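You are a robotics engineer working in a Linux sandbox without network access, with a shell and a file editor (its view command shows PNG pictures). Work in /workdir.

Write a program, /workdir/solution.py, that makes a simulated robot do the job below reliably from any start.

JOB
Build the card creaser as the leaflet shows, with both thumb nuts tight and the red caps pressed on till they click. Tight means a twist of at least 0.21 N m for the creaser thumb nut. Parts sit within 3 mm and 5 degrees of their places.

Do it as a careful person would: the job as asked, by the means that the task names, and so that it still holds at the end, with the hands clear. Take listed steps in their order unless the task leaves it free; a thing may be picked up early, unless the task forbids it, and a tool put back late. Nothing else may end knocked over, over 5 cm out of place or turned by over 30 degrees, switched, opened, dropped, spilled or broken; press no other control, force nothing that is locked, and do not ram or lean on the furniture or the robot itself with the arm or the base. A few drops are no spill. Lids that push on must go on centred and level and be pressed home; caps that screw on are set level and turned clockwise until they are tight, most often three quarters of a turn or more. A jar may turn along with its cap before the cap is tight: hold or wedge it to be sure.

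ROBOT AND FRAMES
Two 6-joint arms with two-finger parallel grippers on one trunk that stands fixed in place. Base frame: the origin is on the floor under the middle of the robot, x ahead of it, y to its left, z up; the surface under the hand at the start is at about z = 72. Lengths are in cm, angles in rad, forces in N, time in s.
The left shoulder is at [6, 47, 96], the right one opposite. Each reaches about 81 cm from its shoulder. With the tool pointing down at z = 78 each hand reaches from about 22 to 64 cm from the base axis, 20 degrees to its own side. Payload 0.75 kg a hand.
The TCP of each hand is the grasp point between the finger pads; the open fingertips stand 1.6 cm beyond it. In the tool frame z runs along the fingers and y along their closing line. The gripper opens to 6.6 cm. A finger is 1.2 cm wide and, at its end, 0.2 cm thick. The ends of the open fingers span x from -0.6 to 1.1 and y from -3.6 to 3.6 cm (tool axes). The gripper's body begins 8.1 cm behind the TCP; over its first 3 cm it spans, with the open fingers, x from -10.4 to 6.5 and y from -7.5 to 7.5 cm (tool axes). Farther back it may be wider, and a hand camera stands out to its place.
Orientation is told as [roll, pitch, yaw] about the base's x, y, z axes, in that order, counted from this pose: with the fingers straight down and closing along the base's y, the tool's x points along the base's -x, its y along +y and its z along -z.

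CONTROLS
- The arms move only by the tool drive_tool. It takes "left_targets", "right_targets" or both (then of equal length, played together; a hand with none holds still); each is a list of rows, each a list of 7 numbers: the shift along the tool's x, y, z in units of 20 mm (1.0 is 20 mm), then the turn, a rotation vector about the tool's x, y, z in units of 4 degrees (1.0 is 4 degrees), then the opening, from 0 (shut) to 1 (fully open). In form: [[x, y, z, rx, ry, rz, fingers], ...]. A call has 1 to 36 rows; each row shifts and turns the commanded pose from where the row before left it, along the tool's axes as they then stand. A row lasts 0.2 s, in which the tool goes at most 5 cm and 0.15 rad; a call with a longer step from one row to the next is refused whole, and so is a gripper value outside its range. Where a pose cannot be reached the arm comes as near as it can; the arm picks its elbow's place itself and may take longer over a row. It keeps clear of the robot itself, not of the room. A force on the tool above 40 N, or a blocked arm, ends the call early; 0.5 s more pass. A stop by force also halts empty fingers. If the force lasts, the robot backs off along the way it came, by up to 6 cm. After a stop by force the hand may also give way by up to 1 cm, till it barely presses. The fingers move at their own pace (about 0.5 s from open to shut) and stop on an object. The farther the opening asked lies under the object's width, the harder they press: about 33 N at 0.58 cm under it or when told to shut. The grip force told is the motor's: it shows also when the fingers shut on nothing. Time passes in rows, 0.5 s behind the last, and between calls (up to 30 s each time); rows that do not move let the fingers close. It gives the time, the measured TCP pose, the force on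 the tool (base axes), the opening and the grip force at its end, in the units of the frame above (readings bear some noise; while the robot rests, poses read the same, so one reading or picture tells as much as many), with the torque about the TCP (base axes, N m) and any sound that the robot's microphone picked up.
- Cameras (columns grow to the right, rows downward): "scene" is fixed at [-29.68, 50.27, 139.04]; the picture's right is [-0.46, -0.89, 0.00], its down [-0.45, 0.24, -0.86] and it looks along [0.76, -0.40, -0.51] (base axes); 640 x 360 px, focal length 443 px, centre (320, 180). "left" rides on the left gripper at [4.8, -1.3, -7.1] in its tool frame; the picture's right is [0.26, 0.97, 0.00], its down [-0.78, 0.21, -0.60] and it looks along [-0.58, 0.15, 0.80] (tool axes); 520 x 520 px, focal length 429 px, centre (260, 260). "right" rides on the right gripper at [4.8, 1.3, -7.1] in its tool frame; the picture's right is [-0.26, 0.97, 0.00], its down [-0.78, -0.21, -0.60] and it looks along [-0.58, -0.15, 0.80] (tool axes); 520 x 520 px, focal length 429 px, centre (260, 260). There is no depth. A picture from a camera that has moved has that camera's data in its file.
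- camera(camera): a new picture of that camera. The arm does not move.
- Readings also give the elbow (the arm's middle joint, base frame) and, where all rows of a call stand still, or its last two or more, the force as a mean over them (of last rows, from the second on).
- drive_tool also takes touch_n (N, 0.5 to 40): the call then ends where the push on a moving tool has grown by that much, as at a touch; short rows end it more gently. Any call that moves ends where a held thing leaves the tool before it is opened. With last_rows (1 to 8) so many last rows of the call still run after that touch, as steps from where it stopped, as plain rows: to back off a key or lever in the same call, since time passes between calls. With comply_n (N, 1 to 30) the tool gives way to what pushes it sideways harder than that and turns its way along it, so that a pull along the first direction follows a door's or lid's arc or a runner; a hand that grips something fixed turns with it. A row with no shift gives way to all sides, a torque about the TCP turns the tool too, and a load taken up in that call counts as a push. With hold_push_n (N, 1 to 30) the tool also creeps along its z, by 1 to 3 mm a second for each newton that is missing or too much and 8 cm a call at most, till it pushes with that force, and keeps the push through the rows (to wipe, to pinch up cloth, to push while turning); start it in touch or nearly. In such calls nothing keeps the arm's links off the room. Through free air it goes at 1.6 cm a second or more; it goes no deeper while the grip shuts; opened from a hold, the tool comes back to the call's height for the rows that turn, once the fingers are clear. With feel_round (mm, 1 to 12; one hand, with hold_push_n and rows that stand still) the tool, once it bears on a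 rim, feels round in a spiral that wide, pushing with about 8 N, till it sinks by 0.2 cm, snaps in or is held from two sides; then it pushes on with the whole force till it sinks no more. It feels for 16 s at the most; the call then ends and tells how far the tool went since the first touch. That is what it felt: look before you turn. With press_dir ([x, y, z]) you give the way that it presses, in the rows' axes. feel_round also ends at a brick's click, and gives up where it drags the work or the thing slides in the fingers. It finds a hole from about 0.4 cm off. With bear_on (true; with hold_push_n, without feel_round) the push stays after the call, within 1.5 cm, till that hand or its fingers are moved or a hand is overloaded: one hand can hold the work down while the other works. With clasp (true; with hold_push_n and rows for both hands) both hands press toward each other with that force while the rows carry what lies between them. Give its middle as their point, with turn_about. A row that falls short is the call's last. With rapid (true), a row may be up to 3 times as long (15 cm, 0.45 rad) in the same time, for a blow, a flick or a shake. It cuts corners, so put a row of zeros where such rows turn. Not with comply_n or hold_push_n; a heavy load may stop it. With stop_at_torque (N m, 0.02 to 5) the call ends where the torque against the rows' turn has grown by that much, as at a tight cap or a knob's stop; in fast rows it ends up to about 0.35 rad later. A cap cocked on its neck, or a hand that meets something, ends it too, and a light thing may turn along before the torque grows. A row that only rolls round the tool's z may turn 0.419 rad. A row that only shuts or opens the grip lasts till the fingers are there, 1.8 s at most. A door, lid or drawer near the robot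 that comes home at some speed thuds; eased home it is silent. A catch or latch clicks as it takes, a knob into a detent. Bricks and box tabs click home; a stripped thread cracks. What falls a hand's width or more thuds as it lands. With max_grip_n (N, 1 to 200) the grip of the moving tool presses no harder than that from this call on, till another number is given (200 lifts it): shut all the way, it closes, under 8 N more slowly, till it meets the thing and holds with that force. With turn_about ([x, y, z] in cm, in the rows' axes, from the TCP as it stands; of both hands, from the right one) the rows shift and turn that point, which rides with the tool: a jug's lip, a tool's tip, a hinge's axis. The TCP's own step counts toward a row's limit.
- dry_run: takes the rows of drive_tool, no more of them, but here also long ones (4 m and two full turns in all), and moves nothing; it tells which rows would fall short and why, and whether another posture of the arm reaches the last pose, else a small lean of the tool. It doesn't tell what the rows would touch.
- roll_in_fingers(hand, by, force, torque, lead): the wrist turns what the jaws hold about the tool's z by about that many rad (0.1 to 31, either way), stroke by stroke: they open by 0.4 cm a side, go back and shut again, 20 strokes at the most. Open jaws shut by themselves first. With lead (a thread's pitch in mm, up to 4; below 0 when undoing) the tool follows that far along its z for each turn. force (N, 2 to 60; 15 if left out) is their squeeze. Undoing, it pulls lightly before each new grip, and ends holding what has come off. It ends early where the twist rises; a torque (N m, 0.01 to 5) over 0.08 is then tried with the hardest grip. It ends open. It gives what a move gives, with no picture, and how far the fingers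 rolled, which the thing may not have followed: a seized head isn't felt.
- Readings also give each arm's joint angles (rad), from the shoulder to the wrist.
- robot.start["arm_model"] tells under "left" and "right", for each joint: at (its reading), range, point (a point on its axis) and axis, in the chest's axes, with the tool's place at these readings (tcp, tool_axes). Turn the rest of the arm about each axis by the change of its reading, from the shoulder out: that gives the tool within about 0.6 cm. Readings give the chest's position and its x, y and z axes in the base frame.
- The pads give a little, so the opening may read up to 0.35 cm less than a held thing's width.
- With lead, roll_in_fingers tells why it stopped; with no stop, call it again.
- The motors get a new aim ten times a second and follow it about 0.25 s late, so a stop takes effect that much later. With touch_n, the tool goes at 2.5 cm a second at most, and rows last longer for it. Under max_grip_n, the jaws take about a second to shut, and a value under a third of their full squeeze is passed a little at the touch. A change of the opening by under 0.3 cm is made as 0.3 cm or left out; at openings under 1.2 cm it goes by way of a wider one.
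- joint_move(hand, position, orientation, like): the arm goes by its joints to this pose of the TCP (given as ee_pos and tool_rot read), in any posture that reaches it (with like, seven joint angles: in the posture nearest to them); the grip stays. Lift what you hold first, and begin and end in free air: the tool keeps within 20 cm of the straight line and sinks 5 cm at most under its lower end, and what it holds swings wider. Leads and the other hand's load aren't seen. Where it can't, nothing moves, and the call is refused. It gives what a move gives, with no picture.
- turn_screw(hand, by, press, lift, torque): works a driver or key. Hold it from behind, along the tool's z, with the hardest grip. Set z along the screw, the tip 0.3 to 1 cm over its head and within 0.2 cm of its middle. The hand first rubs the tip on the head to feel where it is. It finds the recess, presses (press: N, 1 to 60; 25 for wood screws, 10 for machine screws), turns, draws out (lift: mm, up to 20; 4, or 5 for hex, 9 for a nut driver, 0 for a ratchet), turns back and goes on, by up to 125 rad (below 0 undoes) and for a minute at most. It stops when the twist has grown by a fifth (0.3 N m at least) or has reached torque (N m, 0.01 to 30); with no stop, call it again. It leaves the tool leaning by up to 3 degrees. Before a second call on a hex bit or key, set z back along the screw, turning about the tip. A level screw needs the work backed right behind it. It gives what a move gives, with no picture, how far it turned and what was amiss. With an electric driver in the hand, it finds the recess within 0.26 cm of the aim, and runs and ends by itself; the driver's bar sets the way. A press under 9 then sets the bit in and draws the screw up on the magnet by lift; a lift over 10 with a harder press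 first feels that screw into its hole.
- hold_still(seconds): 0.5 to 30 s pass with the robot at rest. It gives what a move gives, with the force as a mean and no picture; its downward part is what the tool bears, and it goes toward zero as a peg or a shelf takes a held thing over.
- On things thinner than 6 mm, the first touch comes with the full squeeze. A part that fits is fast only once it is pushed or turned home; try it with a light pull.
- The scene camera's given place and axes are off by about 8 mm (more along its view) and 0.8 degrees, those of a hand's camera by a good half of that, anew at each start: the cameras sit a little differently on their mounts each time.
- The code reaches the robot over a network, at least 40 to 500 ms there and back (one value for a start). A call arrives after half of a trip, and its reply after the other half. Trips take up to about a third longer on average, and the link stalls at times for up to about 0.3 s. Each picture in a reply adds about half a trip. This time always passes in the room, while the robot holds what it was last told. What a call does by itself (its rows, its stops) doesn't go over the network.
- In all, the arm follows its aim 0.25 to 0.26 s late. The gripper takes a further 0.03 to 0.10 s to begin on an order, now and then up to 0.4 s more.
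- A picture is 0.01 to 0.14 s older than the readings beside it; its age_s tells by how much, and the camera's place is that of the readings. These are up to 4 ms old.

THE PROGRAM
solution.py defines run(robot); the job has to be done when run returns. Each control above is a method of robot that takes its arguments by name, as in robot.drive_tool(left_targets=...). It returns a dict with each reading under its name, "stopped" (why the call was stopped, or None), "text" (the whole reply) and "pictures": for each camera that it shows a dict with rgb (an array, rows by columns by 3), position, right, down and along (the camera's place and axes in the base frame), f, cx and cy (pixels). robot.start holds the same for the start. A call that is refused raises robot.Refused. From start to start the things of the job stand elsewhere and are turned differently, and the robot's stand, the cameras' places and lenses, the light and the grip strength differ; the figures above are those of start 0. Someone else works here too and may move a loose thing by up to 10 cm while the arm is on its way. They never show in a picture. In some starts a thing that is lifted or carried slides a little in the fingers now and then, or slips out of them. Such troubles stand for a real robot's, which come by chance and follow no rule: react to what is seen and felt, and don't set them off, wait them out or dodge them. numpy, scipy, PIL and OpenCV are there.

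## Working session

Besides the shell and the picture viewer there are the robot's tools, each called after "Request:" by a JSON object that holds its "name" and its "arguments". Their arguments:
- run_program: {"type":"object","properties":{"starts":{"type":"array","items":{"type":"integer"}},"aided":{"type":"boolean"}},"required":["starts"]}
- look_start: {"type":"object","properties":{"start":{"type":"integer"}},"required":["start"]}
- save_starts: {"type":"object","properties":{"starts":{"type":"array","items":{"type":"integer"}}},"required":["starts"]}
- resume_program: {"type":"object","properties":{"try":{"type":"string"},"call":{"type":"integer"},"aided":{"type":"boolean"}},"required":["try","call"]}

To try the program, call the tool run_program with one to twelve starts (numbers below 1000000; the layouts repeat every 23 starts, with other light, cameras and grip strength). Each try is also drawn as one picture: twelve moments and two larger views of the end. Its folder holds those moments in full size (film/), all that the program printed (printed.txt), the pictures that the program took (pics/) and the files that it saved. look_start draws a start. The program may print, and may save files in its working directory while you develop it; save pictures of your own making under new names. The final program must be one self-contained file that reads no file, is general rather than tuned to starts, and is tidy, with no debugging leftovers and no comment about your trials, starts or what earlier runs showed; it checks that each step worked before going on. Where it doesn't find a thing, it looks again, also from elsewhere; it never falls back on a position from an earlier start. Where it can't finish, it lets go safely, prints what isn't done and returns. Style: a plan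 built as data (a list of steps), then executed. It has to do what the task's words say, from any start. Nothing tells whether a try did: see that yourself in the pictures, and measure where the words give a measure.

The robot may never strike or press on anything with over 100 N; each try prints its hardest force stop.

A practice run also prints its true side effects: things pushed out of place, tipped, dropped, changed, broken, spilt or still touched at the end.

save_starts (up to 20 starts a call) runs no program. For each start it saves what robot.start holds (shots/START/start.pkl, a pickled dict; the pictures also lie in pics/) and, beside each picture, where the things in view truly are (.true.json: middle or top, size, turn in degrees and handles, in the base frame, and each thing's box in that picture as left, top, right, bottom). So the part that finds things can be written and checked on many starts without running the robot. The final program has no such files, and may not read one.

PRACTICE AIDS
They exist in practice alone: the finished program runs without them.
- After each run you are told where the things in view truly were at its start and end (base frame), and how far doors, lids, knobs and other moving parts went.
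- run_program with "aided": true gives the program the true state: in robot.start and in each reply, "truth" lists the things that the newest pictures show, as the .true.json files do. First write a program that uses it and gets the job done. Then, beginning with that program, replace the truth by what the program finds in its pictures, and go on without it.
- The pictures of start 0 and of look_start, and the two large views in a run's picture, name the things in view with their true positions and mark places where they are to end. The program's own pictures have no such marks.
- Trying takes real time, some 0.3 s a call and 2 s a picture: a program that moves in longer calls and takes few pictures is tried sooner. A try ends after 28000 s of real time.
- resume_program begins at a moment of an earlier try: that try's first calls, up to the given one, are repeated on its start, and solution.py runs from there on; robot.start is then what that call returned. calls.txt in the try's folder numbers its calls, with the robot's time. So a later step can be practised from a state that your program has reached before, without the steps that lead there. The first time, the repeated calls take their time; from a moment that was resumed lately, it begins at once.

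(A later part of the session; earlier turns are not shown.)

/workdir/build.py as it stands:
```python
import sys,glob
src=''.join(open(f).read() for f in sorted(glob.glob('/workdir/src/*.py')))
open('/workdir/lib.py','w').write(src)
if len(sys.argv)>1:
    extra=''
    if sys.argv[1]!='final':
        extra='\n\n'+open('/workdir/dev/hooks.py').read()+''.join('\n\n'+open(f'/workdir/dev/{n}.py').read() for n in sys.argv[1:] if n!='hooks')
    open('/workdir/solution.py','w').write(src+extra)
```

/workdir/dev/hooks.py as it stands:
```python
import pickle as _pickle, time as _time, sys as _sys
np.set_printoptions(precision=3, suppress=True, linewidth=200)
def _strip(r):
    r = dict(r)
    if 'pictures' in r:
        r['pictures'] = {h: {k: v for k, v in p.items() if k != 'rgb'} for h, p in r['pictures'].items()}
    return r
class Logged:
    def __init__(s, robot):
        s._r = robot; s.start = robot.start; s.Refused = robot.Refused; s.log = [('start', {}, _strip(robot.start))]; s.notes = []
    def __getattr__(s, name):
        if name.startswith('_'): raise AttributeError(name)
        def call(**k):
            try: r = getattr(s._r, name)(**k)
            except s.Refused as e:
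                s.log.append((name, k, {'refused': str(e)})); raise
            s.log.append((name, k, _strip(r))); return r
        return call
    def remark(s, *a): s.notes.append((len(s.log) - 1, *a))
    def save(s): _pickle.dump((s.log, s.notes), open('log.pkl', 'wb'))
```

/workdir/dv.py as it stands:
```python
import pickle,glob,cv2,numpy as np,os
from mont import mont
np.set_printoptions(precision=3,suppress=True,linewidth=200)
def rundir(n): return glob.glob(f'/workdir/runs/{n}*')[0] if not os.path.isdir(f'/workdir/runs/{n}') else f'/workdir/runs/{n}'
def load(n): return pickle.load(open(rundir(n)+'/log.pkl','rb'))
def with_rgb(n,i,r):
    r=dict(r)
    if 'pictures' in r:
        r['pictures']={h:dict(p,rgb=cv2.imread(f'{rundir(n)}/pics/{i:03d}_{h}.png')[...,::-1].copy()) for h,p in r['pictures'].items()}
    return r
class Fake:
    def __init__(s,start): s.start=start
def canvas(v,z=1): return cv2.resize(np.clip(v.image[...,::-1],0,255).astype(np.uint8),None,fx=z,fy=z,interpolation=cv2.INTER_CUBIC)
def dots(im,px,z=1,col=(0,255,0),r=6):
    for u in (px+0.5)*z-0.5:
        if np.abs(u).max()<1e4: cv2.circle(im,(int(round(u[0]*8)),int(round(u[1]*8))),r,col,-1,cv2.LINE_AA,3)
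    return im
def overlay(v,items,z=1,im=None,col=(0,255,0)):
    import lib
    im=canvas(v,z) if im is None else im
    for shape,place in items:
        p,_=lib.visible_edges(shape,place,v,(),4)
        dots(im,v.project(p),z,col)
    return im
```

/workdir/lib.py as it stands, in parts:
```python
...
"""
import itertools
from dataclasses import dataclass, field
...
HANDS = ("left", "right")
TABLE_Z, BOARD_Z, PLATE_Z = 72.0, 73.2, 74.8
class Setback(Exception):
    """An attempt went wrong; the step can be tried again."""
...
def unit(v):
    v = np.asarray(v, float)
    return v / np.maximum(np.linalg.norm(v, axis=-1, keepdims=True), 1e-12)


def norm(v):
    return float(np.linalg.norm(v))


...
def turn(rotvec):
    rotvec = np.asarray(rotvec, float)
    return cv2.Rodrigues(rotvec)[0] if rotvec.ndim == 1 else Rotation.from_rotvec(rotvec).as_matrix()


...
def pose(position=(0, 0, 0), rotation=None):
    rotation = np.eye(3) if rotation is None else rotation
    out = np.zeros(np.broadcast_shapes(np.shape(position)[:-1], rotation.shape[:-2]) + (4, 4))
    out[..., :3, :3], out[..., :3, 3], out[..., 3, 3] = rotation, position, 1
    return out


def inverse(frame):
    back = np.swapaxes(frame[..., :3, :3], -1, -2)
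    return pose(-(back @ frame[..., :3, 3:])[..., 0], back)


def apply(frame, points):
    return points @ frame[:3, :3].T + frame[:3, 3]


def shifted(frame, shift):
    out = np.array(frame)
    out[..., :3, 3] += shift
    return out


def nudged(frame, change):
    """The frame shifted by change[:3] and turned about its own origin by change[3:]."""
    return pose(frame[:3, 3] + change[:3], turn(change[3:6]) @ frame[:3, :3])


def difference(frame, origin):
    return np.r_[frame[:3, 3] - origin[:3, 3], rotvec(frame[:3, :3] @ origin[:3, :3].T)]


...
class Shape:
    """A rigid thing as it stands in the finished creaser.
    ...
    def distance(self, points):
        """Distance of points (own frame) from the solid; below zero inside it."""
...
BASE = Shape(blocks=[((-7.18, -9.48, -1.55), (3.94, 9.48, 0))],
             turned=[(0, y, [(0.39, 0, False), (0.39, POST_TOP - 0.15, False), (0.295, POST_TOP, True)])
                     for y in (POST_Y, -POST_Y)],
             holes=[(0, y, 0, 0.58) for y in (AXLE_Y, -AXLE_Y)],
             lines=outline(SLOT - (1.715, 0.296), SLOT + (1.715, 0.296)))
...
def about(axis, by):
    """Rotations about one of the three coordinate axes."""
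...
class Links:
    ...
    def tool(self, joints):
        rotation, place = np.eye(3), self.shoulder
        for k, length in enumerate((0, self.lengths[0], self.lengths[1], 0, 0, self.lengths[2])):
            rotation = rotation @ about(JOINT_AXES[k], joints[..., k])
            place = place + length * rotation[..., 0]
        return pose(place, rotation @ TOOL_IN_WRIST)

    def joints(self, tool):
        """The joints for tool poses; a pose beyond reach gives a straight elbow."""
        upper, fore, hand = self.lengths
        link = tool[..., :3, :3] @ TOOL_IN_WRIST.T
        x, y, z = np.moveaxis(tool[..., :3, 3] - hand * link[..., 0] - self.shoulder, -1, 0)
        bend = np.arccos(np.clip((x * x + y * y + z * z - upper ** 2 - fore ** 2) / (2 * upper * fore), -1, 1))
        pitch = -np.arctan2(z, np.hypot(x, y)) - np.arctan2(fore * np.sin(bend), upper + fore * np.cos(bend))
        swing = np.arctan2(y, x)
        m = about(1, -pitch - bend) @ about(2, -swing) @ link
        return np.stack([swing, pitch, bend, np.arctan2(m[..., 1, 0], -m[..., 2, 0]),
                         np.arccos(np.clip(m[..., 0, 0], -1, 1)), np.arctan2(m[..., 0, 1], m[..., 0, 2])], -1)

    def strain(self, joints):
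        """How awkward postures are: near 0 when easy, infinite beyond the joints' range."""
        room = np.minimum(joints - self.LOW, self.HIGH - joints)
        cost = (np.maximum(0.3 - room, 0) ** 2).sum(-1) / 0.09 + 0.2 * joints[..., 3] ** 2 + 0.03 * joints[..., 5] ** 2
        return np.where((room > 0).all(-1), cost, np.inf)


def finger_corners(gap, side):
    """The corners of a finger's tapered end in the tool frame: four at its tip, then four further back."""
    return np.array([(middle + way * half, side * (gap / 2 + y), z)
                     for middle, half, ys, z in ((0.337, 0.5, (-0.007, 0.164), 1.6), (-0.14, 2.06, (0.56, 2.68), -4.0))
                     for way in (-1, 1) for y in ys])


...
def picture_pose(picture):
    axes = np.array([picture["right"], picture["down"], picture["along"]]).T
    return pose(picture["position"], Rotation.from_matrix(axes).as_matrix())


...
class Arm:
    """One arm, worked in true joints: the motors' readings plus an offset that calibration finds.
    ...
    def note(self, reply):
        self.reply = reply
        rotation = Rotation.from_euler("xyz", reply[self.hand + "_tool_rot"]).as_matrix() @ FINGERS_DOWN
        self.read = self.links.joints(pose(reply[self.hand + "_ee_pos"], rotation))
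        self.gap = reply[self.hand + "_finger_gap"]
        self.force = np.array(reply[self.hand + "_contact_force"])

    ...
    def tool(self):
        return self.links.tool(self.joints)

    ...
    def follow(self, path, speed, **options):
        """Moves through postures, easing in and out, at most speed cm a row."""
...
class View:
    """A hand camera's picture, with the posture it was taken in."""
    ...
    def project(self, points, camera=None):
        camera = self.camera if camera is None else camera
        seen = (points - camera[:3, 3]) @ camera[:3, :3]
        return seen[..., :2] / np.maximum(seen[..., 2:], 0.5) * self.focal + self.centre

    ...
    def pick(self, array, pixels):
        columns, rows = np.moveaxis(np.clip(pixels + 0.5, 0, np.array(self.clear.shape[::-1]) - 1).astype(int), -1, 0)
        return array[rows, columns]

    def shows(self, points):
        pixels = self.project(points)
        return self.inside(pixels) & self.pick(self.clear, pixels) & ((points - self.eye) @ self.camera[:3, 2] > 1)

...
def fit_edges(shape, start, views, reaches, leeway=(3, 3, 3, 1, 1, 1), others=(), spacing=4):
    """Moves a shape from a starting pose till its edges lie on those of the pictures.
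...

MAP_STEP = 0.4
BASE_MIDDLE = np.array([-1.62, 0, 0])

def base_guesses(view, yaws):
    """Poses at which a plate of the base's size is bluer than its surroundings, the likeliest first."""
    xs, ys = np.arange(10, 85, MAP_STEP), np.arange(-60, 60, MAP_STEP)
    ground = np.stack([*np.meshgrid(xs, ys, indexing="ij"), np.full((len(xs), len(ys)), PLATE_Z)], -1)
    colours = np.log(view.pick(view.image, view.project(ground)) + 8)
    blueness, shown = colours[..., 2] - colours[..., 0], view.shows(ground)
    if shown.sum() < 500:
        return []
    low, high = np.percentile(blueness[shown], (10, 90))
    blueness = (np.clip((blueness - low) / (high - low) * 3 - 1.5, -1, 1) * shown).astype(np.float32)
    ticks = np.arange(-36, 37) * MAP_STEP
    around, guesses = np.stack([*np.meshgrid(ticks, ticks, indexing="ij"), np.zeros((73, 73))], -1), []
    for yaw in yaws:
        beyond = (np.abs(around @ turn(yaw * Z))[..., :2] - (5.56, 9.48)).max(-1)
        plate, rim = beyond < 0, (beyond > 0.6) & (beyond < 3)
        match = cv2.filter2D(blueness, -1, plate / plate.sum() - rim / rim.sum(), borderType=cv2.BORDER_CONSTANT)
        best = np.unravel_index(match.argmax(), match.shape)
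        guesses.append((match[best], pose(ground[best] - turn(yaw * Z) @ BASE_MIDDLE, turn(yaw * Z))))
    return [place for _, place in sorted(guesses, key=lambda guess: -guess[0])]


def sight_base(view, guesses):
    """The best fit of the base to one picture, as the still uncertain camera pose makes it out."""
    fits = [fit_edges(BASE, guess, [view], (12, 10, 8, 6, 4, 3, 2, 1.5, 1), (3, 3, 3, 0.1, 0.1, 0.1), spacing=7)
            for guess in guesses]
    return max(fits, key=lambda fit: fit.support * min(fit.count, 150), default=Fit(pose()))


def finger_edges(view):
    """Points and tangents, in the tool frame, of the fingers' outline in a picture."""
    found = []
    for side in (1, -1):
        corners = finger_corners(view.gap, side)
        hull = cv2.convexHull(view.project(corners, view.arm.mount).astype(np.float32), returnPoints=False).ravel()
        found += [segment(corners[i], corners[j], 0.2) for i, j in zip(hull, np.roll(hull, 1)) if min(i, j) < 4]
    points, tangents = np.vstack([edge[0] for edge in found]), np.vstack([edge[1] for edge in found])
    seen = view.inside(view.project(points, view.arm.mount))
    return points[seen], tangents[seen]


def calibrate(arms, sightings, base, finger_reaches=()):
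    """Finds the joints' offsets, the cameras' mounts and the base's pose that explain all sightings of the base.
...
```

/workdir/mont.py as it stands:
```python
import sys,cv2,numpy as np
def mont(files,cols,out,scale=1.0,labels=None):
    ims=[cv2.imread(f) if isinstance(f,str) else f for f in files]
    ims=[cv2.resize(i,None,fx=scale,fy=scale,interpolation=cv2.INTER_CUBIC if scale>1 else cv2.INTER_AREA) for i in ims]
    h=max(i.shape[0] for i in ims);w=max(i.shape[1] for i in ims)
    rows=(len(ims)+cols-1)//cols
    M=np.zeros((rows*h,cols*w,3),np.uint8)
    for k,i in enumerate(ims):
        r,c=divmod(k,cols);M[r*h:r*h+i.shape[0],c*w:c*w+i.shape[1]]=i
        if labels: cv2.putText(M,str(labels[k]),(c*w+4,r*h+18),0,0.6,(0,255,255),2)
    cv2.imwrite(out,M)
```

View /workdir/v/a.png

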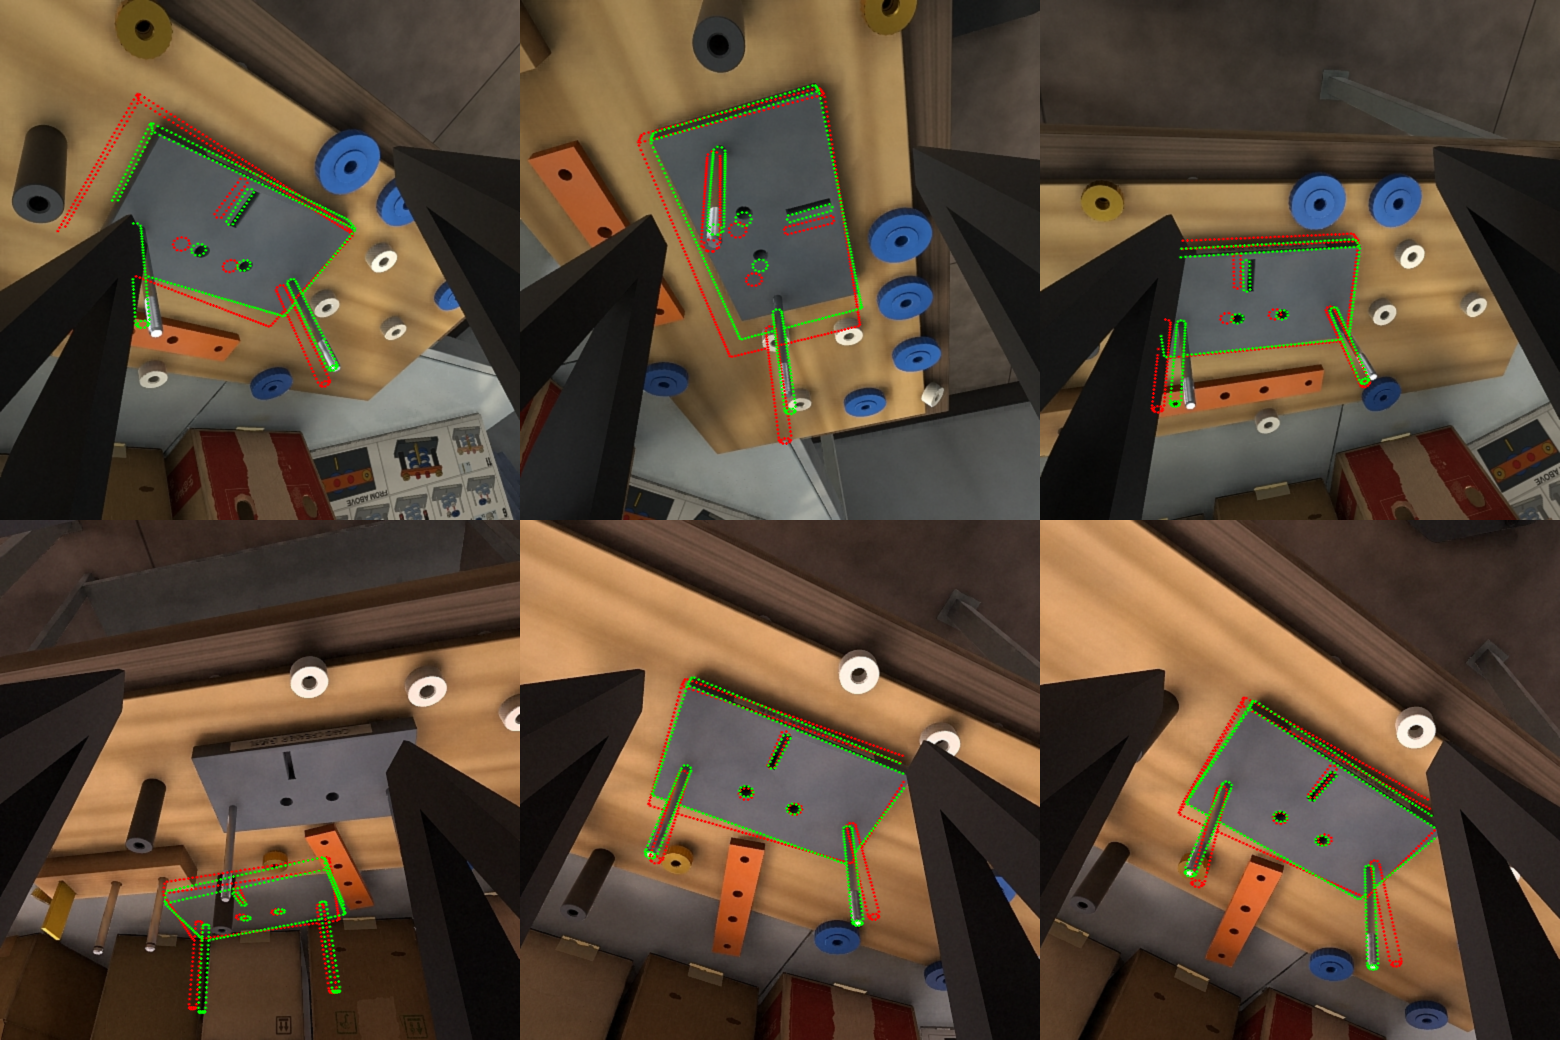

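```bash
cd /workdir && python3 - <<'EOF'
import re
s=open('src/g_calibrate.py').read()
a=s.index('def base_guesses');b=s.index('def finger_edges')
s=s[:a]+'''def base_guesses(view, yaws):
    """Poses at which a plate of the base's size is bluer than what lies on each side of it, the likeliest first."""
    ticks, guesses = np.arange(-30, 31) * MAP_STEP, []
    around = np.stack(np.broadcast_arrays(ticks[:, None], ticks, 0), -1)
    for z in PLATE_Z + np.array([0, -2.5, 2.5]):
        ground = np.stack(np.broadcast_arrays(np.arange(10, 85, MAP_STEP)[:, None], np.arange(-60, 60, MAP_STEP), z), -1)
        colours = np.log(view.pick(view.image, view.project(ground)) + 8)
        blueness, shown = colours[..., 2] - colours[..., 0], view.shows(ground)
        if shown.sum() < 500:
            continue
        low, high = np.percentile(blueness[shown], (10, 90))
        blueness = (np.clip((blueness - low) / (high - low) * 3 - 1.5, -1, 1) * shown).astype(np.float32)
        for yaw in yaws:
            own = (around @ turn(yaw * Z))[..., :2]
            beyond = np.abs(own) - (5.56, 9.48)
            sides = [(way * own[..., k] > 0) & (np.abs(beyond[..., k] - 1.7) < 1.2) & (beyond[..., 1 - k] < 0)
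                     for k in (0, 1) for way in (1, -1)]
            plate, *sides = [cv2.filter2D(blueness, -1, area / area.sum(), borderType=cv2.BORDER_CONSTANT)
                             for area in [beyond.max(-1) < 0, *sides]]
            match = 2 * plate - np.mean(sides, 0) - np.max(sides, 0)
            best = np.unravel_index(match.argmax(), match.shape)
            guesses.append((match[best], pose(ground[best] - turn(yaw * Z) @ BASE_MIDDLE, turn(yaw * Z))))
    return [place for _, place in sorted(guesses, key=lambda guess: -guess[0])]


def sight_base(view, guesses):
    """The base's pose as one picture and a still uncertain camera pose make it out, or None."""
    fits = []
    for lean, guess in itertools.product((0 * X, X, -X, Y, -Y), guesses):
        fit = fit_edges(BASE, nudged(guess, np.r_[0, 0, 0, 0.07 * lean]), [view], (14, 12, 10, 8, 6, 4, 3, 2, 1.5, 1),
                        (3, 3, 3, 0.1, 0.1, 0.1), spacing=7)
        fits += [fit] * (fit.count > 100 and fit.support > 0.7)
        if fits and fits[-1].support > 0.88:
            break
    return max(fits, key=lambda fit: fit.support).pose if fits else None


'''+s[b:]
s=s.replace('MAP_STEP = 0.4','MAP_STEP = 0.5')
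open('src/g_calibrate.py','w').write(s)
EOF
python3 build.py; cat > t10.py <<'EOF'
from lib import *
from dv import *
import time
for run in ('005_start0','005_start3','005_start5'):
    L=pickle.load(open(f'runs/{run}/log.pkl','rb'));arms={h:Arm(Fake(L[0][3]),h) for h in HANDS}
    S=[];base=None;n={h:0 for h in HANDS};out=[];t0=time.time()
    for k,h,c,r in L[1:]:
        if k!='cam':
            for a in arms.values():a.note(r)
            continue
        n[h]+=1
        if n[h]%2!=1: continue
        v=View(r['pictures'][h],arms[h])
        if base is None: g=base_guesses(v,np.arange(0,2*np.pi,np.pi/18))[:6]
        else:
            yaw=np.arctan2(base[1,0],base[0,0]);g=[base]+base_guesses(v,yaw+np.array([-.1,0,.1]))[:2]
        f=sight_base(v,g);out.append(h[0] if f is not None else '-')
        if f is not None:
            S.append((v,inverse(v.camera)@f));base,m=calibrate(list(arms.values()),S,f if base is None else base)
    print(''.join(out),time.time()-t0,L[0][3]['chest position'],L[0][3]['chest axes'])
    for rs in [(10,7,5,3,2,1.5)]:
        base,m=calibrate(list(arms.values()),S,base,rs);print(m.round(1),difference(base,pose()))
        for a in arms.values(): print(np.degrees(a.offset),difference(a.mount,a.given_mount)*[1,1,1,57.3,57.3,57.3])
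    print([t['centre'] for t in L[0][3]['truth'] if 'axle' in t['name']],[t['yaw'] for t in L[0][3]['truth'] if 'axle' in t['name']])
EOF
python3 t10.py
```

```text
rrrrrrrrrrrlllllllllll 6.33389687538147 [-0.01, 0.0, 96.0] [[1.0, 0.0, 0.0], [0.0, 1.0, 0.0], [0.0, 0.0, 1.0]]
[0.4 0.4 0.6 0.4 0.3 0.6 0.3 0.5 0.5 0.4 0.4 0.4 0.4 0.6 0.3 0.3 0.3 0.2 0.3 0.1 0.3 0.5] [45.401 -7.962 74.8    0.     0.    -0.   ]
[-0.163  0.349  0.022  0.772  0.38  -2.163] [-0.466 -0.037  0.129  0.459  0.039 -0.097]
[ 1.857  0.492 -0.018 -4.155 -1.209  4.456] [-0.223 -0.137  0.723  0.307 -0.041 -0.409]
[[56.0, -26.5, 79.0], [56.0, -32.5, 79.0]] [-90.0, -90.0]
rrrrrrrrrrrlllllllllll 4.5481884479522705 [0.01, 0.01, 96.0] [[1.0, 0.0, 0.0], [0.0, 1.0, 0.0], [0.0, 0.0, 1.0]]
[0.3 0.3 0.2 0.3 0.2 0.2 0.2 0.2 0.2 0.2 0.2 0.6 0.6 0.6 0.4 0.5 0.4 0.4 0.3 0.4 0.2 0.3] [46.474  1.172 74.8    0.     0.    -0.017]
[-1.867  0.704 -0.531  2.62  -4.497 -2.178] [ 0.275 -0.108 -0.201  0.242 -0.032 -0.325]
[-0.921  0.217  0.111 -0.667 -0.296 -3.211] [-0.594  0.221  0.161 -0.117  0.668  0.387]
[[56.0, -16.5, 79.0], [56.0, -22.5, 79.0]] [-90.0, -90.0]
rr------r-rlllllllllll 7.539551258087158 [0.01, 0.0, 96.01] [[1.0, 0.0, 0.0], [0.0, 1.0, 0.0], [0.0, 0.0, 1.0]]
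[ 6.7 33.8 15.7 17.9  0.4  1.   0.6  1.   1.4  1.2  0.4  0.7  0.7  1.3  0.5] [44.997  2.342 74.8    0.     0.    -0.15 ]
[-6.952 -0.012  0.268  1.348  1.741 -0.027] [ 0.053  0.709  0.336 -0.215  0.199 -0.314]
[-0.12  -4.332 11.168  8.283 -9.569  0.383] [ 4.153  0.98  -1.433  1.821 -0.493  0.144]
[[61.0, -11.5, 79.0], [61.0, -17.5, 79.0]] [-90.0, -90.0]
```

```bash
cd /workdir && cat > t11.py <<'EOF'
from lib import *
from dv import *
ims=[]
for run,hh in (('005_start5','right'),):
    L=pickle.load(open(f'runs/{run}/log.pkl','rb'));arms={h:Arm(Fake(L[0][3]),h) for h in HANDS};n=0
    for k,h,c,r in L[1:]:
        if k!='cam':
            for a in arms.values():a.note(r)
            continue
        if h!=hh: continue
        n+=1
        if n not in (1,3,5): continue
        v=View(r['pictures'][h],arms[h]);G=base_guesses(v,np.arange(0,2*np.pi,np.pi/18))[:6]
        for g in G:
            print(n,difference(g,pose())[[0,1,2,5]],[round(fit_edges(BASE, nudged(g, np.r_[0, 0, 0, 0.07 * lean]), [v], (14, 12, 10, 8, 6, 4, 3, 2, 1.5, 1),(3, 3, 3, 0.1, 0.1, 0.1), spacing=7).support,2) for lean in (0*X,X,-X,Y,-Y)])
        f=sight_base(v,G)
        if f is not None: ims.append(overlay(v,[(BASE,f)]))
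mont(ims,3,'v/a.png')
EOF
python3 t11.py
```

```text
1 [51.12  4.5  72.3   0.  ] [0.47, 0.47, 0.89, 0.48, 0.68]
1 [47.88   4.5   72.3    3.142] [0.22, 0.23, 0.28, 0.27, 0.27]
1 [51.095  4.719 72.3   -0.175] [0.67, 0.5, 0.89, 0.89, 0.48]
1 [47.905  5.281 72.3    2.967] [0.47, 0.24, 0.48, 0.27, 0.48]
1 [47.978  5.554 72.3    2.793] [0.25, 0.24, 0.25, 0.25, 0.23]
1 [51.022  4.446 72.3   -0.349] [0.42, 0.27, 0.45, 0.3, 0.41]
3 [53.62  6.5  77.3   0.  ] [0.86, 0.86, 0.86, 0.86, 0.86]
3 [50.38   6.5   77.3    3.142] [0.28, 0.42, 0.28, 0.36, 0.51]
3 [49.905  6.781 77.3    2.967] [0.22, 0.31, 0.52, 0.21, 0.26]
3 [53.095  6.219 77.3   -0.175] [0.86, 0.86, 0.86, 0.86, 0.86]
3 [52.405  7.781 74.8    2.967] [0.26, 0.29, 0.24, 0.3, 0.28]
3 [55.595  7.219 74.8   -0.175] [0.86, 0.86, 0.86, 0.86, 0.86]
5 [51.62  4.   72.3   0.  ] [0.9, 0.9, 0.9, 0.91, 0.91]
5 [48.38   4.    72.3    3.142] [0.38, 0.34, 0.4, 0.58, 0.35]
5 [48.405  4.281 72.3    2.967] [0.31, 0.3, 0.48, 0.3, 0.38]
5 [51.595  3.719 72.3   -0.175] [0.9, 0.9, 0.9, 0.9, 0.9]
5 [47.978  4.054 72.3    2.793] [0.21, 0.23, 0.2, 0.23, 0.24]
5 [51.022  2.946 72.3   -0.349] [0.35, 0.35, 0.9, 0.36, 0.91]
```

View /workdir/v/a.png

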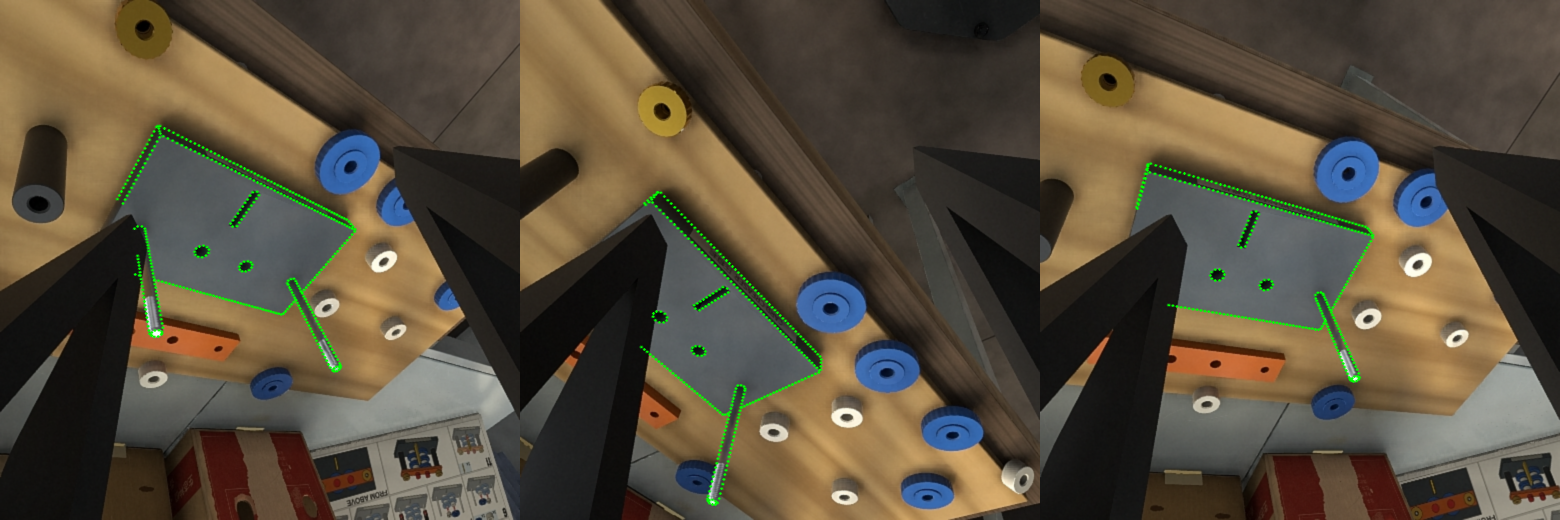

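```bash
cd /workdir && python3 - <<'EOF'
s=open('src/d_links.py').read()
s=s.replace('''    def joints(self, tool):
        """The joints for tool poses; a pose beyond reach gives a straight elbow."""''','''    def joints(self, tool, least_bend=0.0):
        """The joints for tool poses; a pose beyond reach is drawn in till the elbow has the least bend."""''')
s=s.replace('''        pitch = -np.arctan2(z,''','''        bend = np.maximum(bend, least_bend)
        pitch = -np.arctan2(z,''')
s=s[:s.index('\n\ndef finger_corners')]
open('src/d_links.py','w').write(s)
EOF
cat > src/d_room.py <<'EOF'


# ---------------------------------------------------------------- the gripper and the room it needs

OPEN_GAP = 6.6
FINGERS_DOWN = np.diag([-1.0, 1.0, -1.0])
FINGER_SECTIONS = ((1.6, 0.337, 0.5, -0.007, 0.164), (-4.0, -0.14, 2.06, 0.56, 2.68), (-5.6, 0, 2.8, 0.7, 3.4),
                   (-7.8, 0, 2.6, 0.7, 3.6))
GRIPPER_BLOCKS = (((-2.6, -7.5, -10.2), (2.6, 7.5, -7.8)), ((-10.4, -2.3, -13.5), (-5.0, 2.3, -9.3)),
                  ((2.6, -2.2, -9.5), (6.4, 2.2, -7.1)), ((-5.0, -2.5, -20.0), (3.0, 2.5, -10.2)))


@dataclass(eq=False)
class Thing:
    shape: Shape
    pose: np.ndarray


def finger_section(gap, side, z, middle, half, inner, outer):
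    return [(middle + way * half, side * (gap / 2 + y), z) for way in (-1, 1) for y in (inner, outer)]


def finger_corners(gap, side):
    """The corners of a finger's tapered end in the tool frame: four at its tip, then four further back."""
    return np.array([corner for section in FINGER_SECTIONS[:2] for corner in finger_section(gap, side, *section)])


def face_points(low, high, spacing):
    grid = np.array(list(itertools.product(*(np.linspace(a, b, int((b - a) / spacing) + 2) for a, b in zip(low, high)))))
    return grid[(np.isclose(grid, low) | np.isclose(grid, high)).any(1)]


@functools.cache
def gripper_balls(gap):
    """Balls (x, y, z, radius) that cover the gripper's surface, in the tool frame."""
    balls, sections = [], np.array(FINGER_SECTIONS[::-1])
    for z, side in itertools.product((1.6, 1.2, 0.7, 0.1, -0.6, -1.4, -2.2, -3.1, -4, -4.8, -5.6, -6.6), (1, -1)):
        corners = np.array(finger_section(gap, side, *(np.interp(z, sections[:, 0], c) for c in sections.T)))
        rim = np.unique(face_points(corners.min(0), corners.max(0), 0.9), axis=0)
        balls.append(np.c_[rim, np.full(len(rim), 0.05 * (1.6 - z))])
    for low, high in GRIPPER_BLOCKS:
        faces = face_points(low, high, 1.3 if high[2] > -8 else 2.2)
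        balls.append(np.c_[faces, np.full(len(faces), 0.6 if high[2] > -8 else 1.0)])
    return np.vstack(balls)


def clearance(tools, balls, things, most=3.0):
    """For each tool pose, how far the balls stay from the table and the things; no more than most is told."""
    points = balls[:, :3] @ np.swapaxes(tools[:, :3, :3], 1, 2) + tools[:, None, :3, 3]
    room = np.minimum(points[..., 2] - TABLE_Z - balls[:, 3], most)
    radii, lowest, highest = np.broadcast_to(balls[:, 3], room.shape), points.min(1), points.max(1)
    for thing in things:
        corners = apply(thing.pose, thing.shape.corners)
        low, high = corners.min(0) - most, corners.max(0) + most
        rows = np.flatnonzero(((highest > low) & (lowest < high)).all(1))
        row, ball = np.nonzero(((points[rows] > low) & (points[rows] < high)).all(-1))
        near = rows[row], ball
        room[near] = np.minimum(room[near], thing.shape.distance(apply(inverse(thing.pose), points[near])) - radii[near])
    return room.min(1)


def facing(heading, tilt):
    """Tool rotations with the fingers tilted from straight down toward a heading, and closing level across it."""
    return about(2, heading) @ about(1, np.negative(tilt)) @ FINGERS_DOWN


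def free_path(links, start, goal, balls, things):
    """The lowest smooth arc between two postures that stays clear, or None."""
    ends = links.tool(np.array([start, goal]))
    count = int(np.clip(2 * norm(difference(*ends) * (1, 1, 1, 8, 8, 8)), 20, 90))
    t, end_room = np.linspace(0, 1, count)[:, None], clearance(ends, balls, things)
    blend = np.hstack([(1 - t) ** 3, 3 * t * (1 - t) ** 2, 3 * t * t * (1 - t), t ** 3])
    for lifts in sorted(itertools.product((0, 5, 11, 18, 27), repeat=2), key=sum):
        vias = links.joints(shifted(ends, np.outer(lifts, Z)), least_bend=links.LOW[2])
        path = blend @ np.array([start, *np.clip(vias, links.LOW, links.HIGH), goal])
        tools = links.tool(path)
        way = np.r_[0, np.cumsum(np.linalg.norm(np.diff(tools[:, :3, 3], axis=0), axis=1))]
        wanted = np.minimum(np.minimum(end_room[0] + 0.2 * way, end_room[1] + 0.2 * (way[-1] - way)) - 0.3, 2.2)
        if (clearance(tools, balls, things) > wanted).all():
            return path
    return None
EOF
sed -i 's/^import itertools/import functools\nimport itertools/' src/a_geom.py
sed -i '/^OPEN_GAP = 6.6$/d;/^FINGERS_DOWN = /d' src/e_arm.py
cat > src/m_bench.py <<'EOF'


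# ---------------------------------------------------------------- looking about

AIM_PIXEL = np.array([0.0, -0.13, 1.0])
CALIBRATION_LOOKS = ((0, -25, 36), (0, 15, 24), (60, 25, 26), (110, -10, 30), (20, 35, 24), (-60, 25, 26),
                     (-110, -10, 26), (-20, -30, 22))
BACKDROP = Shape(blocks=[((27, -90, -3), (60, 90, 30)), ((-5, 50, -3), (60, 90, 30))])
ANYTHING = Shape(blocks=[((10, -90, 0), (100, 90, 86))])


class Bench:
    """The two arms, and what they know of the things before them."""

    def __init__(self, robot):
        self.arms = {hand: Arm(robot, hand) for hand in HANDS}
        self.fixed, self.parts = [Thing(ANYTHING, pose())], []
        self.base, self.sightings, self.parked = None, [], set()

    def things(self, *but):
        return [thing for thing in self.fixed + self.parts if thing not in but]

    def travel(self, arm, goal, speed=3.0):
        """Takes an arm to a posture through free air, with the other one out of its way."""
        for other in self.arms.values():
            if other is not arm:
                self.park(other)
        self.parked.discard(arm)
        self.swing(arm, goal, speed)

    def swing(self, arm, goal, speed):
        path = free_path(arm.links, arm.joints, goal, gripper_balls(round(arm.gap, 1)), self.things())
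        if path is None or not arm.follow(path, speed):
            raise Setback(f"the {arm.hand} arm found no free way")

    def park(self, arm):
        if arm not in self.parked:
            side = np.sign(arm.links.shoulder[1])
            self.swing(arm, arm.links.joints(pose(arm.links.shoulder + (23, -3 * side, 8), facing(-0.2 * side, 0))), 3.5)
            self.parked.add(arm)

    def viewpoint(self, arm, target, swing, tilt, distance):
        """The posture, as near as can be to the wanted one, whose camera has the target in the picture's clear part.

        swing is the heading counted from the way that the arm reaches.
        """
        swings, tilts, distances = (a.ravel() for a in np.meshgrid(
            swing + np.radians(np.arange(-90, 91, 15)), np.radians(np.arange(-40, 41, 10)), distance * np.array([1, 1.2, 1.45])))
        reach = target - arm.links.shoulder
        rotations = facing(np.arctan2(reach[1], reach[0]) + swings, tilts)
        aim = arm.mount[:3, 3] + distances[:, None] * (arm.mount[:3, :3] @ unit(AIM_PIXEL))
        tools = pose(target - (rotations @ aim[..., None])[..., 0], rotations)
        joints = arm.links.joints(tools)
        cost = 0.3 * arm.links.strain(joints) + (swings - swing) ** 2 + 3 * (tilts - tilt) ** 2 + 3 * np.log(distances / distance)
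        for k in np.argsort(cost)[:np.isfinite(cost).sum()]:
            if clearance(tools[k:k + 1], gripper_balls(OPEN_GAP), self.things())[0] > 2.5:
                return joints[k]
        raise Setback(f"the {arm.hand} arm can't get a look at {np.round(target)}")

    def look_at(self, arm, target, swing, tilt, distance):
        self.travel(arm, self.viewpoint(arm, np.asarray(target, float), np.radians(swing), np.radians(tilt), distance))
        return arm.look()

    def sight(self, view):
        """Adds a picture to the calibration if it shows the base."""
        if self.base is None:
            guesses = base_guesses(view, np.radians(np.arange(0, 360, 10)))[:6]
        else:
            yaw = np.arctan2(self.base[1, 0], self.base[0, 0])
            guesses = [self.base, *base_guesses(view, yaw + np.array([-0.1, 0, 0.1]))[:2]]
        seen = sight_base(view, guesses)
        if seen is not None:
            self.sightings.append((view, inverse(view.camera) @ seen))
            self.recalibrate(seen if self.base is None else self.base)

    def recalibrate(self, base, finger_reaches=()):
        self.base, misses = calibrate(list(self.arms.values()), self.sightings, base, finger_reaches)
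        if misses.max() > 3 and len(misses) > 4:
            del self.sightings[misses.argmax()]
            self.recalibrate(self.base, finger_reaches)

    def survey(self):
        """Finds the base, calibrates each arm on it and takes pictures of all of the board."""
        views = []
        for hand in ("right", "left"):
            arm = self.arms[hand]
            side = np.sign(arm.links.shoulder[1])
            for x, y in itertools.product((43, 55, 32), (0, 18, -12, 35)):
                if self.base is None:
                    self.sight(self.look_at(arm, (x, side * y, PLATE_Z), 0, -20, 42))
            if self.base is None:
                continue
            for look in CALIBRATION_LOOKS:
                views.append(self.look_at(arm, apply(self.base, BASE_MIDDLE + 2 * Z), *look))
                self.sight(views[-1])
            for x, y, swing in ((-7, 14, 0), (10, 14, 0), (10, 34, 0), (-7, 34, 0)):
                views.append(self.look_at(arm, apply(self.base, np.array([x, side * y, -1.6])), swing, -20, 36))
        self.recalibrate(self.base, (10, 7, 5, 3, 2, 1.5))
        return views
EOF
cat > dev/survey.py <<'EOF'
def run(robot):
    robot = Logged(robot)
    try:
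        b = Bench(robot)
        old = Arm.send
        def send(self, commands, **o):
            c0, r0 = self.command, self.read
            ok = old(self, commands, **o)
            robot.remark('send', self.hand, c0, r0, commands, self.read, self.sag)
            return ok
        Arm.send = send
        b.survey()
        _, m = calibrate(list(b.arms.values()), b.sightings, b.base, (1.5,))
        print(len(m), m.max().round(2), difference(b.base, pose())[[0, 1, 5]], 'clock', b.arms['left'].reply['clock'])
        robot.remark('cal', b.base, {h: (a.offset, a.mount) for h, a in b.arms.items()})
    finally:
        robot.save()
EOF
python3 build.py survey && python3 -c "
from lib import *
print(len(gripper_balls(6.6)))"
```

```text
810
```

Request:
{"name": "run_program", "arguments": {"starts": [4,11], "aided": true}}

```text
start 4: the program ran to its end; ended at 289 s after 206 calls; force stops 0; side effects: none; picture: runs/009_start4/film.png
truly, at the start (base frame, cm): steel axle middle [46.0, -16.5, 79.0], turned -90.0 degrees; steel axle middle [46.0, -22.5, 79.0], turned -90.0 degrees; creasing wheel middle [23.4, 35.6, 73.9], turned 120.0 degrees; spacer ring middle [47.7, 14.1, 73.9], turned -143.0 degrees; creasing wheel middle [28.0, 26.5, 73.9], turned -90.0 degrees; spacer ring middle [53.3, 5.6, 73.4], turned -176.0 degrees; creasing wheel middle [47.1, 29.2, 73.9], turned 168.0 degrees; spacer ring middle [36.7, 28.1, 73.9], turned 174.0 degrees; creasing wheel middle [53.7, 21.7, 73.5], turned 164.0 degrees; spacer ring middle [52.2, -0.3, 73.9], turned -86.0 degrees; creasing wheel middle [36.9, 18.2, 73.9], turned 71.0 degrees; spacer ring middle [36.3, 36.5, 73.9], turned 146.0 degrees; post sleeve middle [23.7, 3.8,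 76.8], turned 53.0 degrees; post sleeve middle [39.1, -30.0, 76.8], turned 47.0 degrees; bridge plate middle [46.5, 1.0, 73.7], turned -90.0 degrees; feed guide middle [46.0, -29.0, 77.8], turned -90.0 degrees
truly, at the end (base frame, cm): steel axle middle [46.0, -16.5, 79.0], turned -90.0 degrees; steel axle middle [46.0, -22.5, 79.0], turned -90.0 degrees; creasing wheel middle [23.4, 35.6, 73.9], turned 120.0 degrees; spacer ring middle [47.7, 14.1, 73.9], turned -143.0 degrees; creasing wheel middle [28.0, 26.5, 73.9], turned -90.0 degrees; spacer ring middle [53.3, 5.6, 73.4], turned -176.0 degrees; creasing wheel middle [47.1, 29.2, 73.9], turned 168.0 degrees; spacer ring middle [36.7, 28.1, 73.9], turned 174.0 degrees; creasing wheel middle [53.7, 21.7, 73.5], turned 164.0 degrees; spacer ring middle [52.2, -0.3, 73.9], turned -86.0 degrees; creasing wheel middle [36.9, 18.2, 73.9], turned 71.0 degrees; spacer ring middle [36.3, 36.5, 73.9], turned 146.0 degrees; post sleeve middle [23.7, 3.8, 76.8], turned 53.0 degrees; post sleeve middle [39.1, -30.0, 76.8], turned 47.0 degrees; bridge plate middle [46.5, 1.0, 73.7], turned -90.0 degrees; feed guide middle [46.0, -29.0, 77.8], turned -90.0 degrees
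17 0.61 [35.223  2.416  0.018] clock 288.9

start 11: the program ran to its end; ended at 272 s after 150 calls; force stops 0; side effects: none; picture: runs/009_start11/film.png
truly, at the start (base frame, cm): steel axle middle [51.0, -36.5, 79.0], turned -90.0 degrees; steel axle middle [51.0, -42.5, 79.0], turned -90.0 degrees; creasing wheel middle [28.3, -9.0, 73.9], turned 88.0 degrees; spacer ring middle [49.4, -6.3, 73.9], turned -135.0 degrees; creasing wheel middle [28.4, 18.3, 73.9], turned 165.0 degrees; spacer ring middle [56.2, 6.1, 73.9], turned 52.0 degrees; creasing wheel middle [41.1, 6.2, 73.9], turned 110.0 degrees; spacer ring middle [41.5, -5.1, 73.9], turned -62.0 degrees; creasing wheel middle [40.9, 19.3, 73.9], turned 71.0 degrees; spacer ring middle [31.9, 7.3, 73.9], turned -70.0 degrees; creasing wheel middle [49.7, 8.8, 73.9], turned -108.0 degrees; spacer ring middle [59.3, -22.9, 73.4], turned -84.0 degrees; post sleeve middle [29.3, -42.0, 76.8], turned 82.0 degrees; post sleeve middle [54.2, -60.4, 73.1], turned 17.0 degrees; bridge plate middle [51.5, -19.0, 73.7], turned -90.0 degrees; feed guide middle [51.0, -49.0, 77.8], turned -90.0 degrees
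truly, at the end (base frame, cm): steel axle middle [51.0, -36.5, 79.0], turned -90.0 degrees; steel axle middle [51.0, -42.5, 79.0], turned -90.0 degrees; creasing wheel middle [28.3, -9.0, 73.9], turned 88.0 degrees; spacer ring middle [49.4, -6.3, 73.9], turned -135.0 degrees; creasing wheel middle [28.4, 18.3, 73.9], turned 165.0 degrees; spacer ring middle [56.2, 6.1, 73.9], turned 52.0 degrees; creasing wheel middle [41.1, 6.2, 73.9], turned 110.0 degrees; spacer ring middle [41.5, -5.1, 73.9], turned -62.0 degrees; creasing wheel middle [40.9, 19.3, 73.9], turned 71.0 degrees; spacer ring middle [31.9, 7.3, 73.9], turned -70.0 degrees; creasing wheel middle [49.7, 8.8, 73.9], turned -108.0 degrees; spacer ring middle [59.3, -22.9, 73.4], turned -84.0 degrees; post sleeve middle [29.3, -42.0, 76.8], turned 82.0 degrees; post sleeve middle [54.2, -60.4, 73.1], turned 17.0 degrees; bridge plate middle [51.5, -19.0, 73.7], turned -90.0 degrees; feed guide middle [51.0, -49.0, 77.8], turned -90.0 degrees
17 0.89 [ 40.333 -18.212   0.   ] clock 272.0
```

```bash
cd /workdir && cat > t12.py <<'EOF'
from lib import *
from dv import *
import collections
for run in ('009_start4','009_start11'):
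    L,N=load(run);print(collections.Counter(l[0] for l in L))
    st=with_rgb(run,0,L[0][2]);arms={h:Arm(Fake(st),h) for h in HANDS};out=[]
    for i,(k,a,r) in enumerate(L[:40]):
        if k=='camera':
            h=a['camera'];A=arms[h];d=difference(picture_pose(r['pictures'][h]),A.links.tool(A.read)@A.given_mount);out.append(f'c{np.round(d[:3]*10,2)}')
        else:
            for A in arms.values():A.note(r)
            out.append(k[0])
    print(' '.join(out))
L,N=load('009_start4')
for n in N[:30]:
    if n[1]=='send':
        _,_,h,c0,r0,cm,r,sag=n
        print(h[0],len(cm),r.round(2),'lag',((cm[-1]-r)*1e3).round(1),'dir',np.sign(r-r0).astype(int))
EOF
python3 t12.py
```

```text
Counter({'camera': 92, 'hold_still': 87, 'drive_tool': 27, 'start': 1})
s d d c[ 0.69 -0.37 -0.14] h c[ 0.69 -0.27 -0.14] h c[ 0.69 -0.37 -0.14] h c[ 0.69 -0.37 -0.14] h d c[ 0.94 -0.05  0.28] h c[0.96 0.03 0.32] h c[0.86 0.03 0.32] h c[0.86 0.03 0.22] h d c[ 1.02 -0.16  0.18] h c[ 1.09 -0.14  0.37] h c[ 1.09 -0.14  0.27] h c[ 0.96 -0.17  0.24] h d c[ 0.96  0.56 -0.21] h c[ 1.18  0.7  -0.21] h c[0.95 0.73 0.16] h c[0.77 0.74 0.23] h d c[0.86 1.07 0.12]
Counter({'camera': 66, 'hold_still': 53, 'drive_tool': 31, 'start': 1})
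s d d c[-0.2   0.54  0.15] h c[-0.32  0.64  0.11] h c[-0.32  0.64  0.11] h c[-0.32  0.64  0.21] h d c[-0.06  0.24  0.15] d c[-0.2   0.19  0.18] d c[-0.46  0.34  0.09] h c[-0.46  0.34 -0.01] h c[-0.39  0.24  0.  ] h c[-0.5   0.4   0.07] h d c[-0.65  0.26  0.01] h c[-0.64  0.41  0.04] h c[-0.61  0.46 -0.06] h c[-0.48  0.28 -0.14] h d c[0.12 0.18 0.59] h c[0.12 0.28 0.49] h c[0.12 0.28 0.59] h
l 17 [-0.12 -1.8   1.86 -0.02  1.51  0.08] lag [-4.2 -5.2  3.5 11.5  4.8 -5.7] dir [ 1 -1  1 -1  1  1]
r 16 [ 0.99 -1.05  1.01 -0.    1.62  0.09] lag [  1.7 -18.2   6.8   1.5  -2.5  -8.3] dir [ 1 -1  1 -1 -1 -1]
r 10 [ 1.1  -0.78  0.64 -0.04  1.9  -0.23] lag [ 0.5  1.2  3.8  1.9 -3.5 -5.4] dir [ 1  1 -1 -1  1 -1]
r 10 [ 1.08 -0.81  1.11  0.01  1.3   0.02] lag [ -0.6 -19.4  10.4   5.   -7.9   6.3] dir [-1 -1  1  1 -1  1]
r 20 [ 0.82 -0.85  1.15  0.19  1.23 -1.38] lag [-1.4  7.3 12.7  1.3 -9.  -0.6] dir [-1 -1  1  1 -1 -1]
r 18 [ 1.11 -0.73  0.74 -0.33  1.47 -1.88] lag [ 0.2  4.3 -1.1  2.  -2.2 -2.3] dir [ 1  1 -1 -1  1 -1]
r 27 [ 0.97 -1.11  1.5   0.1   1.03 -0.49] lag [ -3.8 -15.5  10.8   4.3  -7.6  -0.6] dir [-1 -1  1  1 -1  1]
r 24 [ 1.46 -0.75  0.96 -0.36  1.34  1.5 ] lag [  2.1   6.5 -11.1   5.2   5.9  -0.1] dir [ 1  1 -1 -1  1  1]
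r 22 [ 0.95 -0.57  0.58  0.33  1.4   2.01] lag [-1.9  2.5  4.9  5.8 -3.8  1.2] dir [-1  1 -1  1  1  1]
r 34 [ 1.08 -0.6   0.64  0.03  1.73  0.08] lag [  3.3 -22.2   6.6  -0.4   0.2  -0.6] dir [ 1 -1  1 -1  1 -1]
r 12 [ 1.06 -1.06  1.19  0.04  1.78  0.03] lag [ -5.3 -10.2   1.1   8.7   8.6  -5.6] dir [-1 -1  1  1  1 -1]
r 11 [ 0.78 -0.92  0.99  0.02  1.68  0.02] lag [-3.5  9.3 -6.5 -0.7 -4.   0.1] dir [-1  1 -1 -1 -1 -1]
r 12 [ 0.42 -1.02  1.15  0.05  1.81  0.03] lag [ -0.6 -13.9   5.   -5.8   4.4   4.6] dir [-1 -1  1  1  1  1]
r 13 [ 0.68 -1.52  1.8   0.04  1.64  0.06] lag [ 3.  -0.7  2.3 -5.4 -2.6  4.7] dir [ 1 -1  1 -1 -1  1]
r 10 [ 0.12 -1.8   1.87  0.02  1.51 -0.13] lag [  8.3  -1.2  -3.3 -18.3   3.9  14.1] dir [-1 -1  1 -1 -1 -1]
l 25 [-1.08 -0.89  0.8   0.01  1.84 -0.08] lag [ -1.9  12.1 -19.8  -6.   10.8   3. ] dir [-1  1 -1  1  1 -1]
l 10 [-1.05 -0.92  1.26 -0.04  1.2   0.01] lag [  0.2 -20.1   7.7  -5.6  -5.4   2. ] dir [ 1 -1  1 -1 -1  1]
l 19 [-1.26 -0.83  1.09  0.15  1.23 -1.3 ] lag [-2.6  5.9 -9.7 -6.9  1.6 -2.6] dir [-1  1 -1  1  1 -1]
l 18 [-0.91 -0.72  0.7  -0.38  1.46 -1.75] lag [  3.    7.   -9.  -12.9   0.5  -2.8] dir [ 1  1 -1 -1  1 -1]
l 28 [-1.27 -1.27  1.82  0.26  0.71 -0.74] lag [ -5.8  -9.2  -1.7 -12.2   0.6   6. ] dir [-1 -1  1  1 -1  1]
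l 24 [-0.78 -0.96  1.3  -0.23  1.14  1.41] lag [-0.   7.9 -8.6 -8.7  1.6  2. ] dir [ 1  1 -1 -1  1  1]
l 17 [-0.99 -0.79  0.95  0.13  1.31  1.97] lag [-5.7  6.7 -7.8 -1.1  1.4  0.5] dir [-1  1 -1  1  1  1]
l 26 [-1.04 -0.79  0.94  0.01  1.55  0.37] lag [ -4.2 -15.2  -3.5  -3.7   3.4  -3.6] dir [-1 -1 -1 -1  1 -1]
l 11 [-1.02 -1.16  1.34 -0.06  1.7  -0.01] lag [  4.  -10.7   1.7  -6.1   5.4  -2.7] dir [ 1 -1  1 -1  1 -1]
l 11 [-0.72 -1.02  1.13 -0.05  1.59 -0.  ] lag [ 0.9  8.3 -8.6  2.7 -3.7 -1.4] dir [ 1  1 -1  1 -1  1]
l 12 [-0.32 -1.07  1.21 -0.07  1.74 -0.01] lag [ -5.  -15.3   5.    4.2   4.2  -6.8] dir [ 1 -1  1 -1  1 -1]
l 13 [-0.55 -1.6   1.86 -0.07  1.6  -0.04] lag [-11.1  -3.2  -1.2   1.6   3.6  -5.9] dir [-1 -1  1 -1 -1 -1]
```

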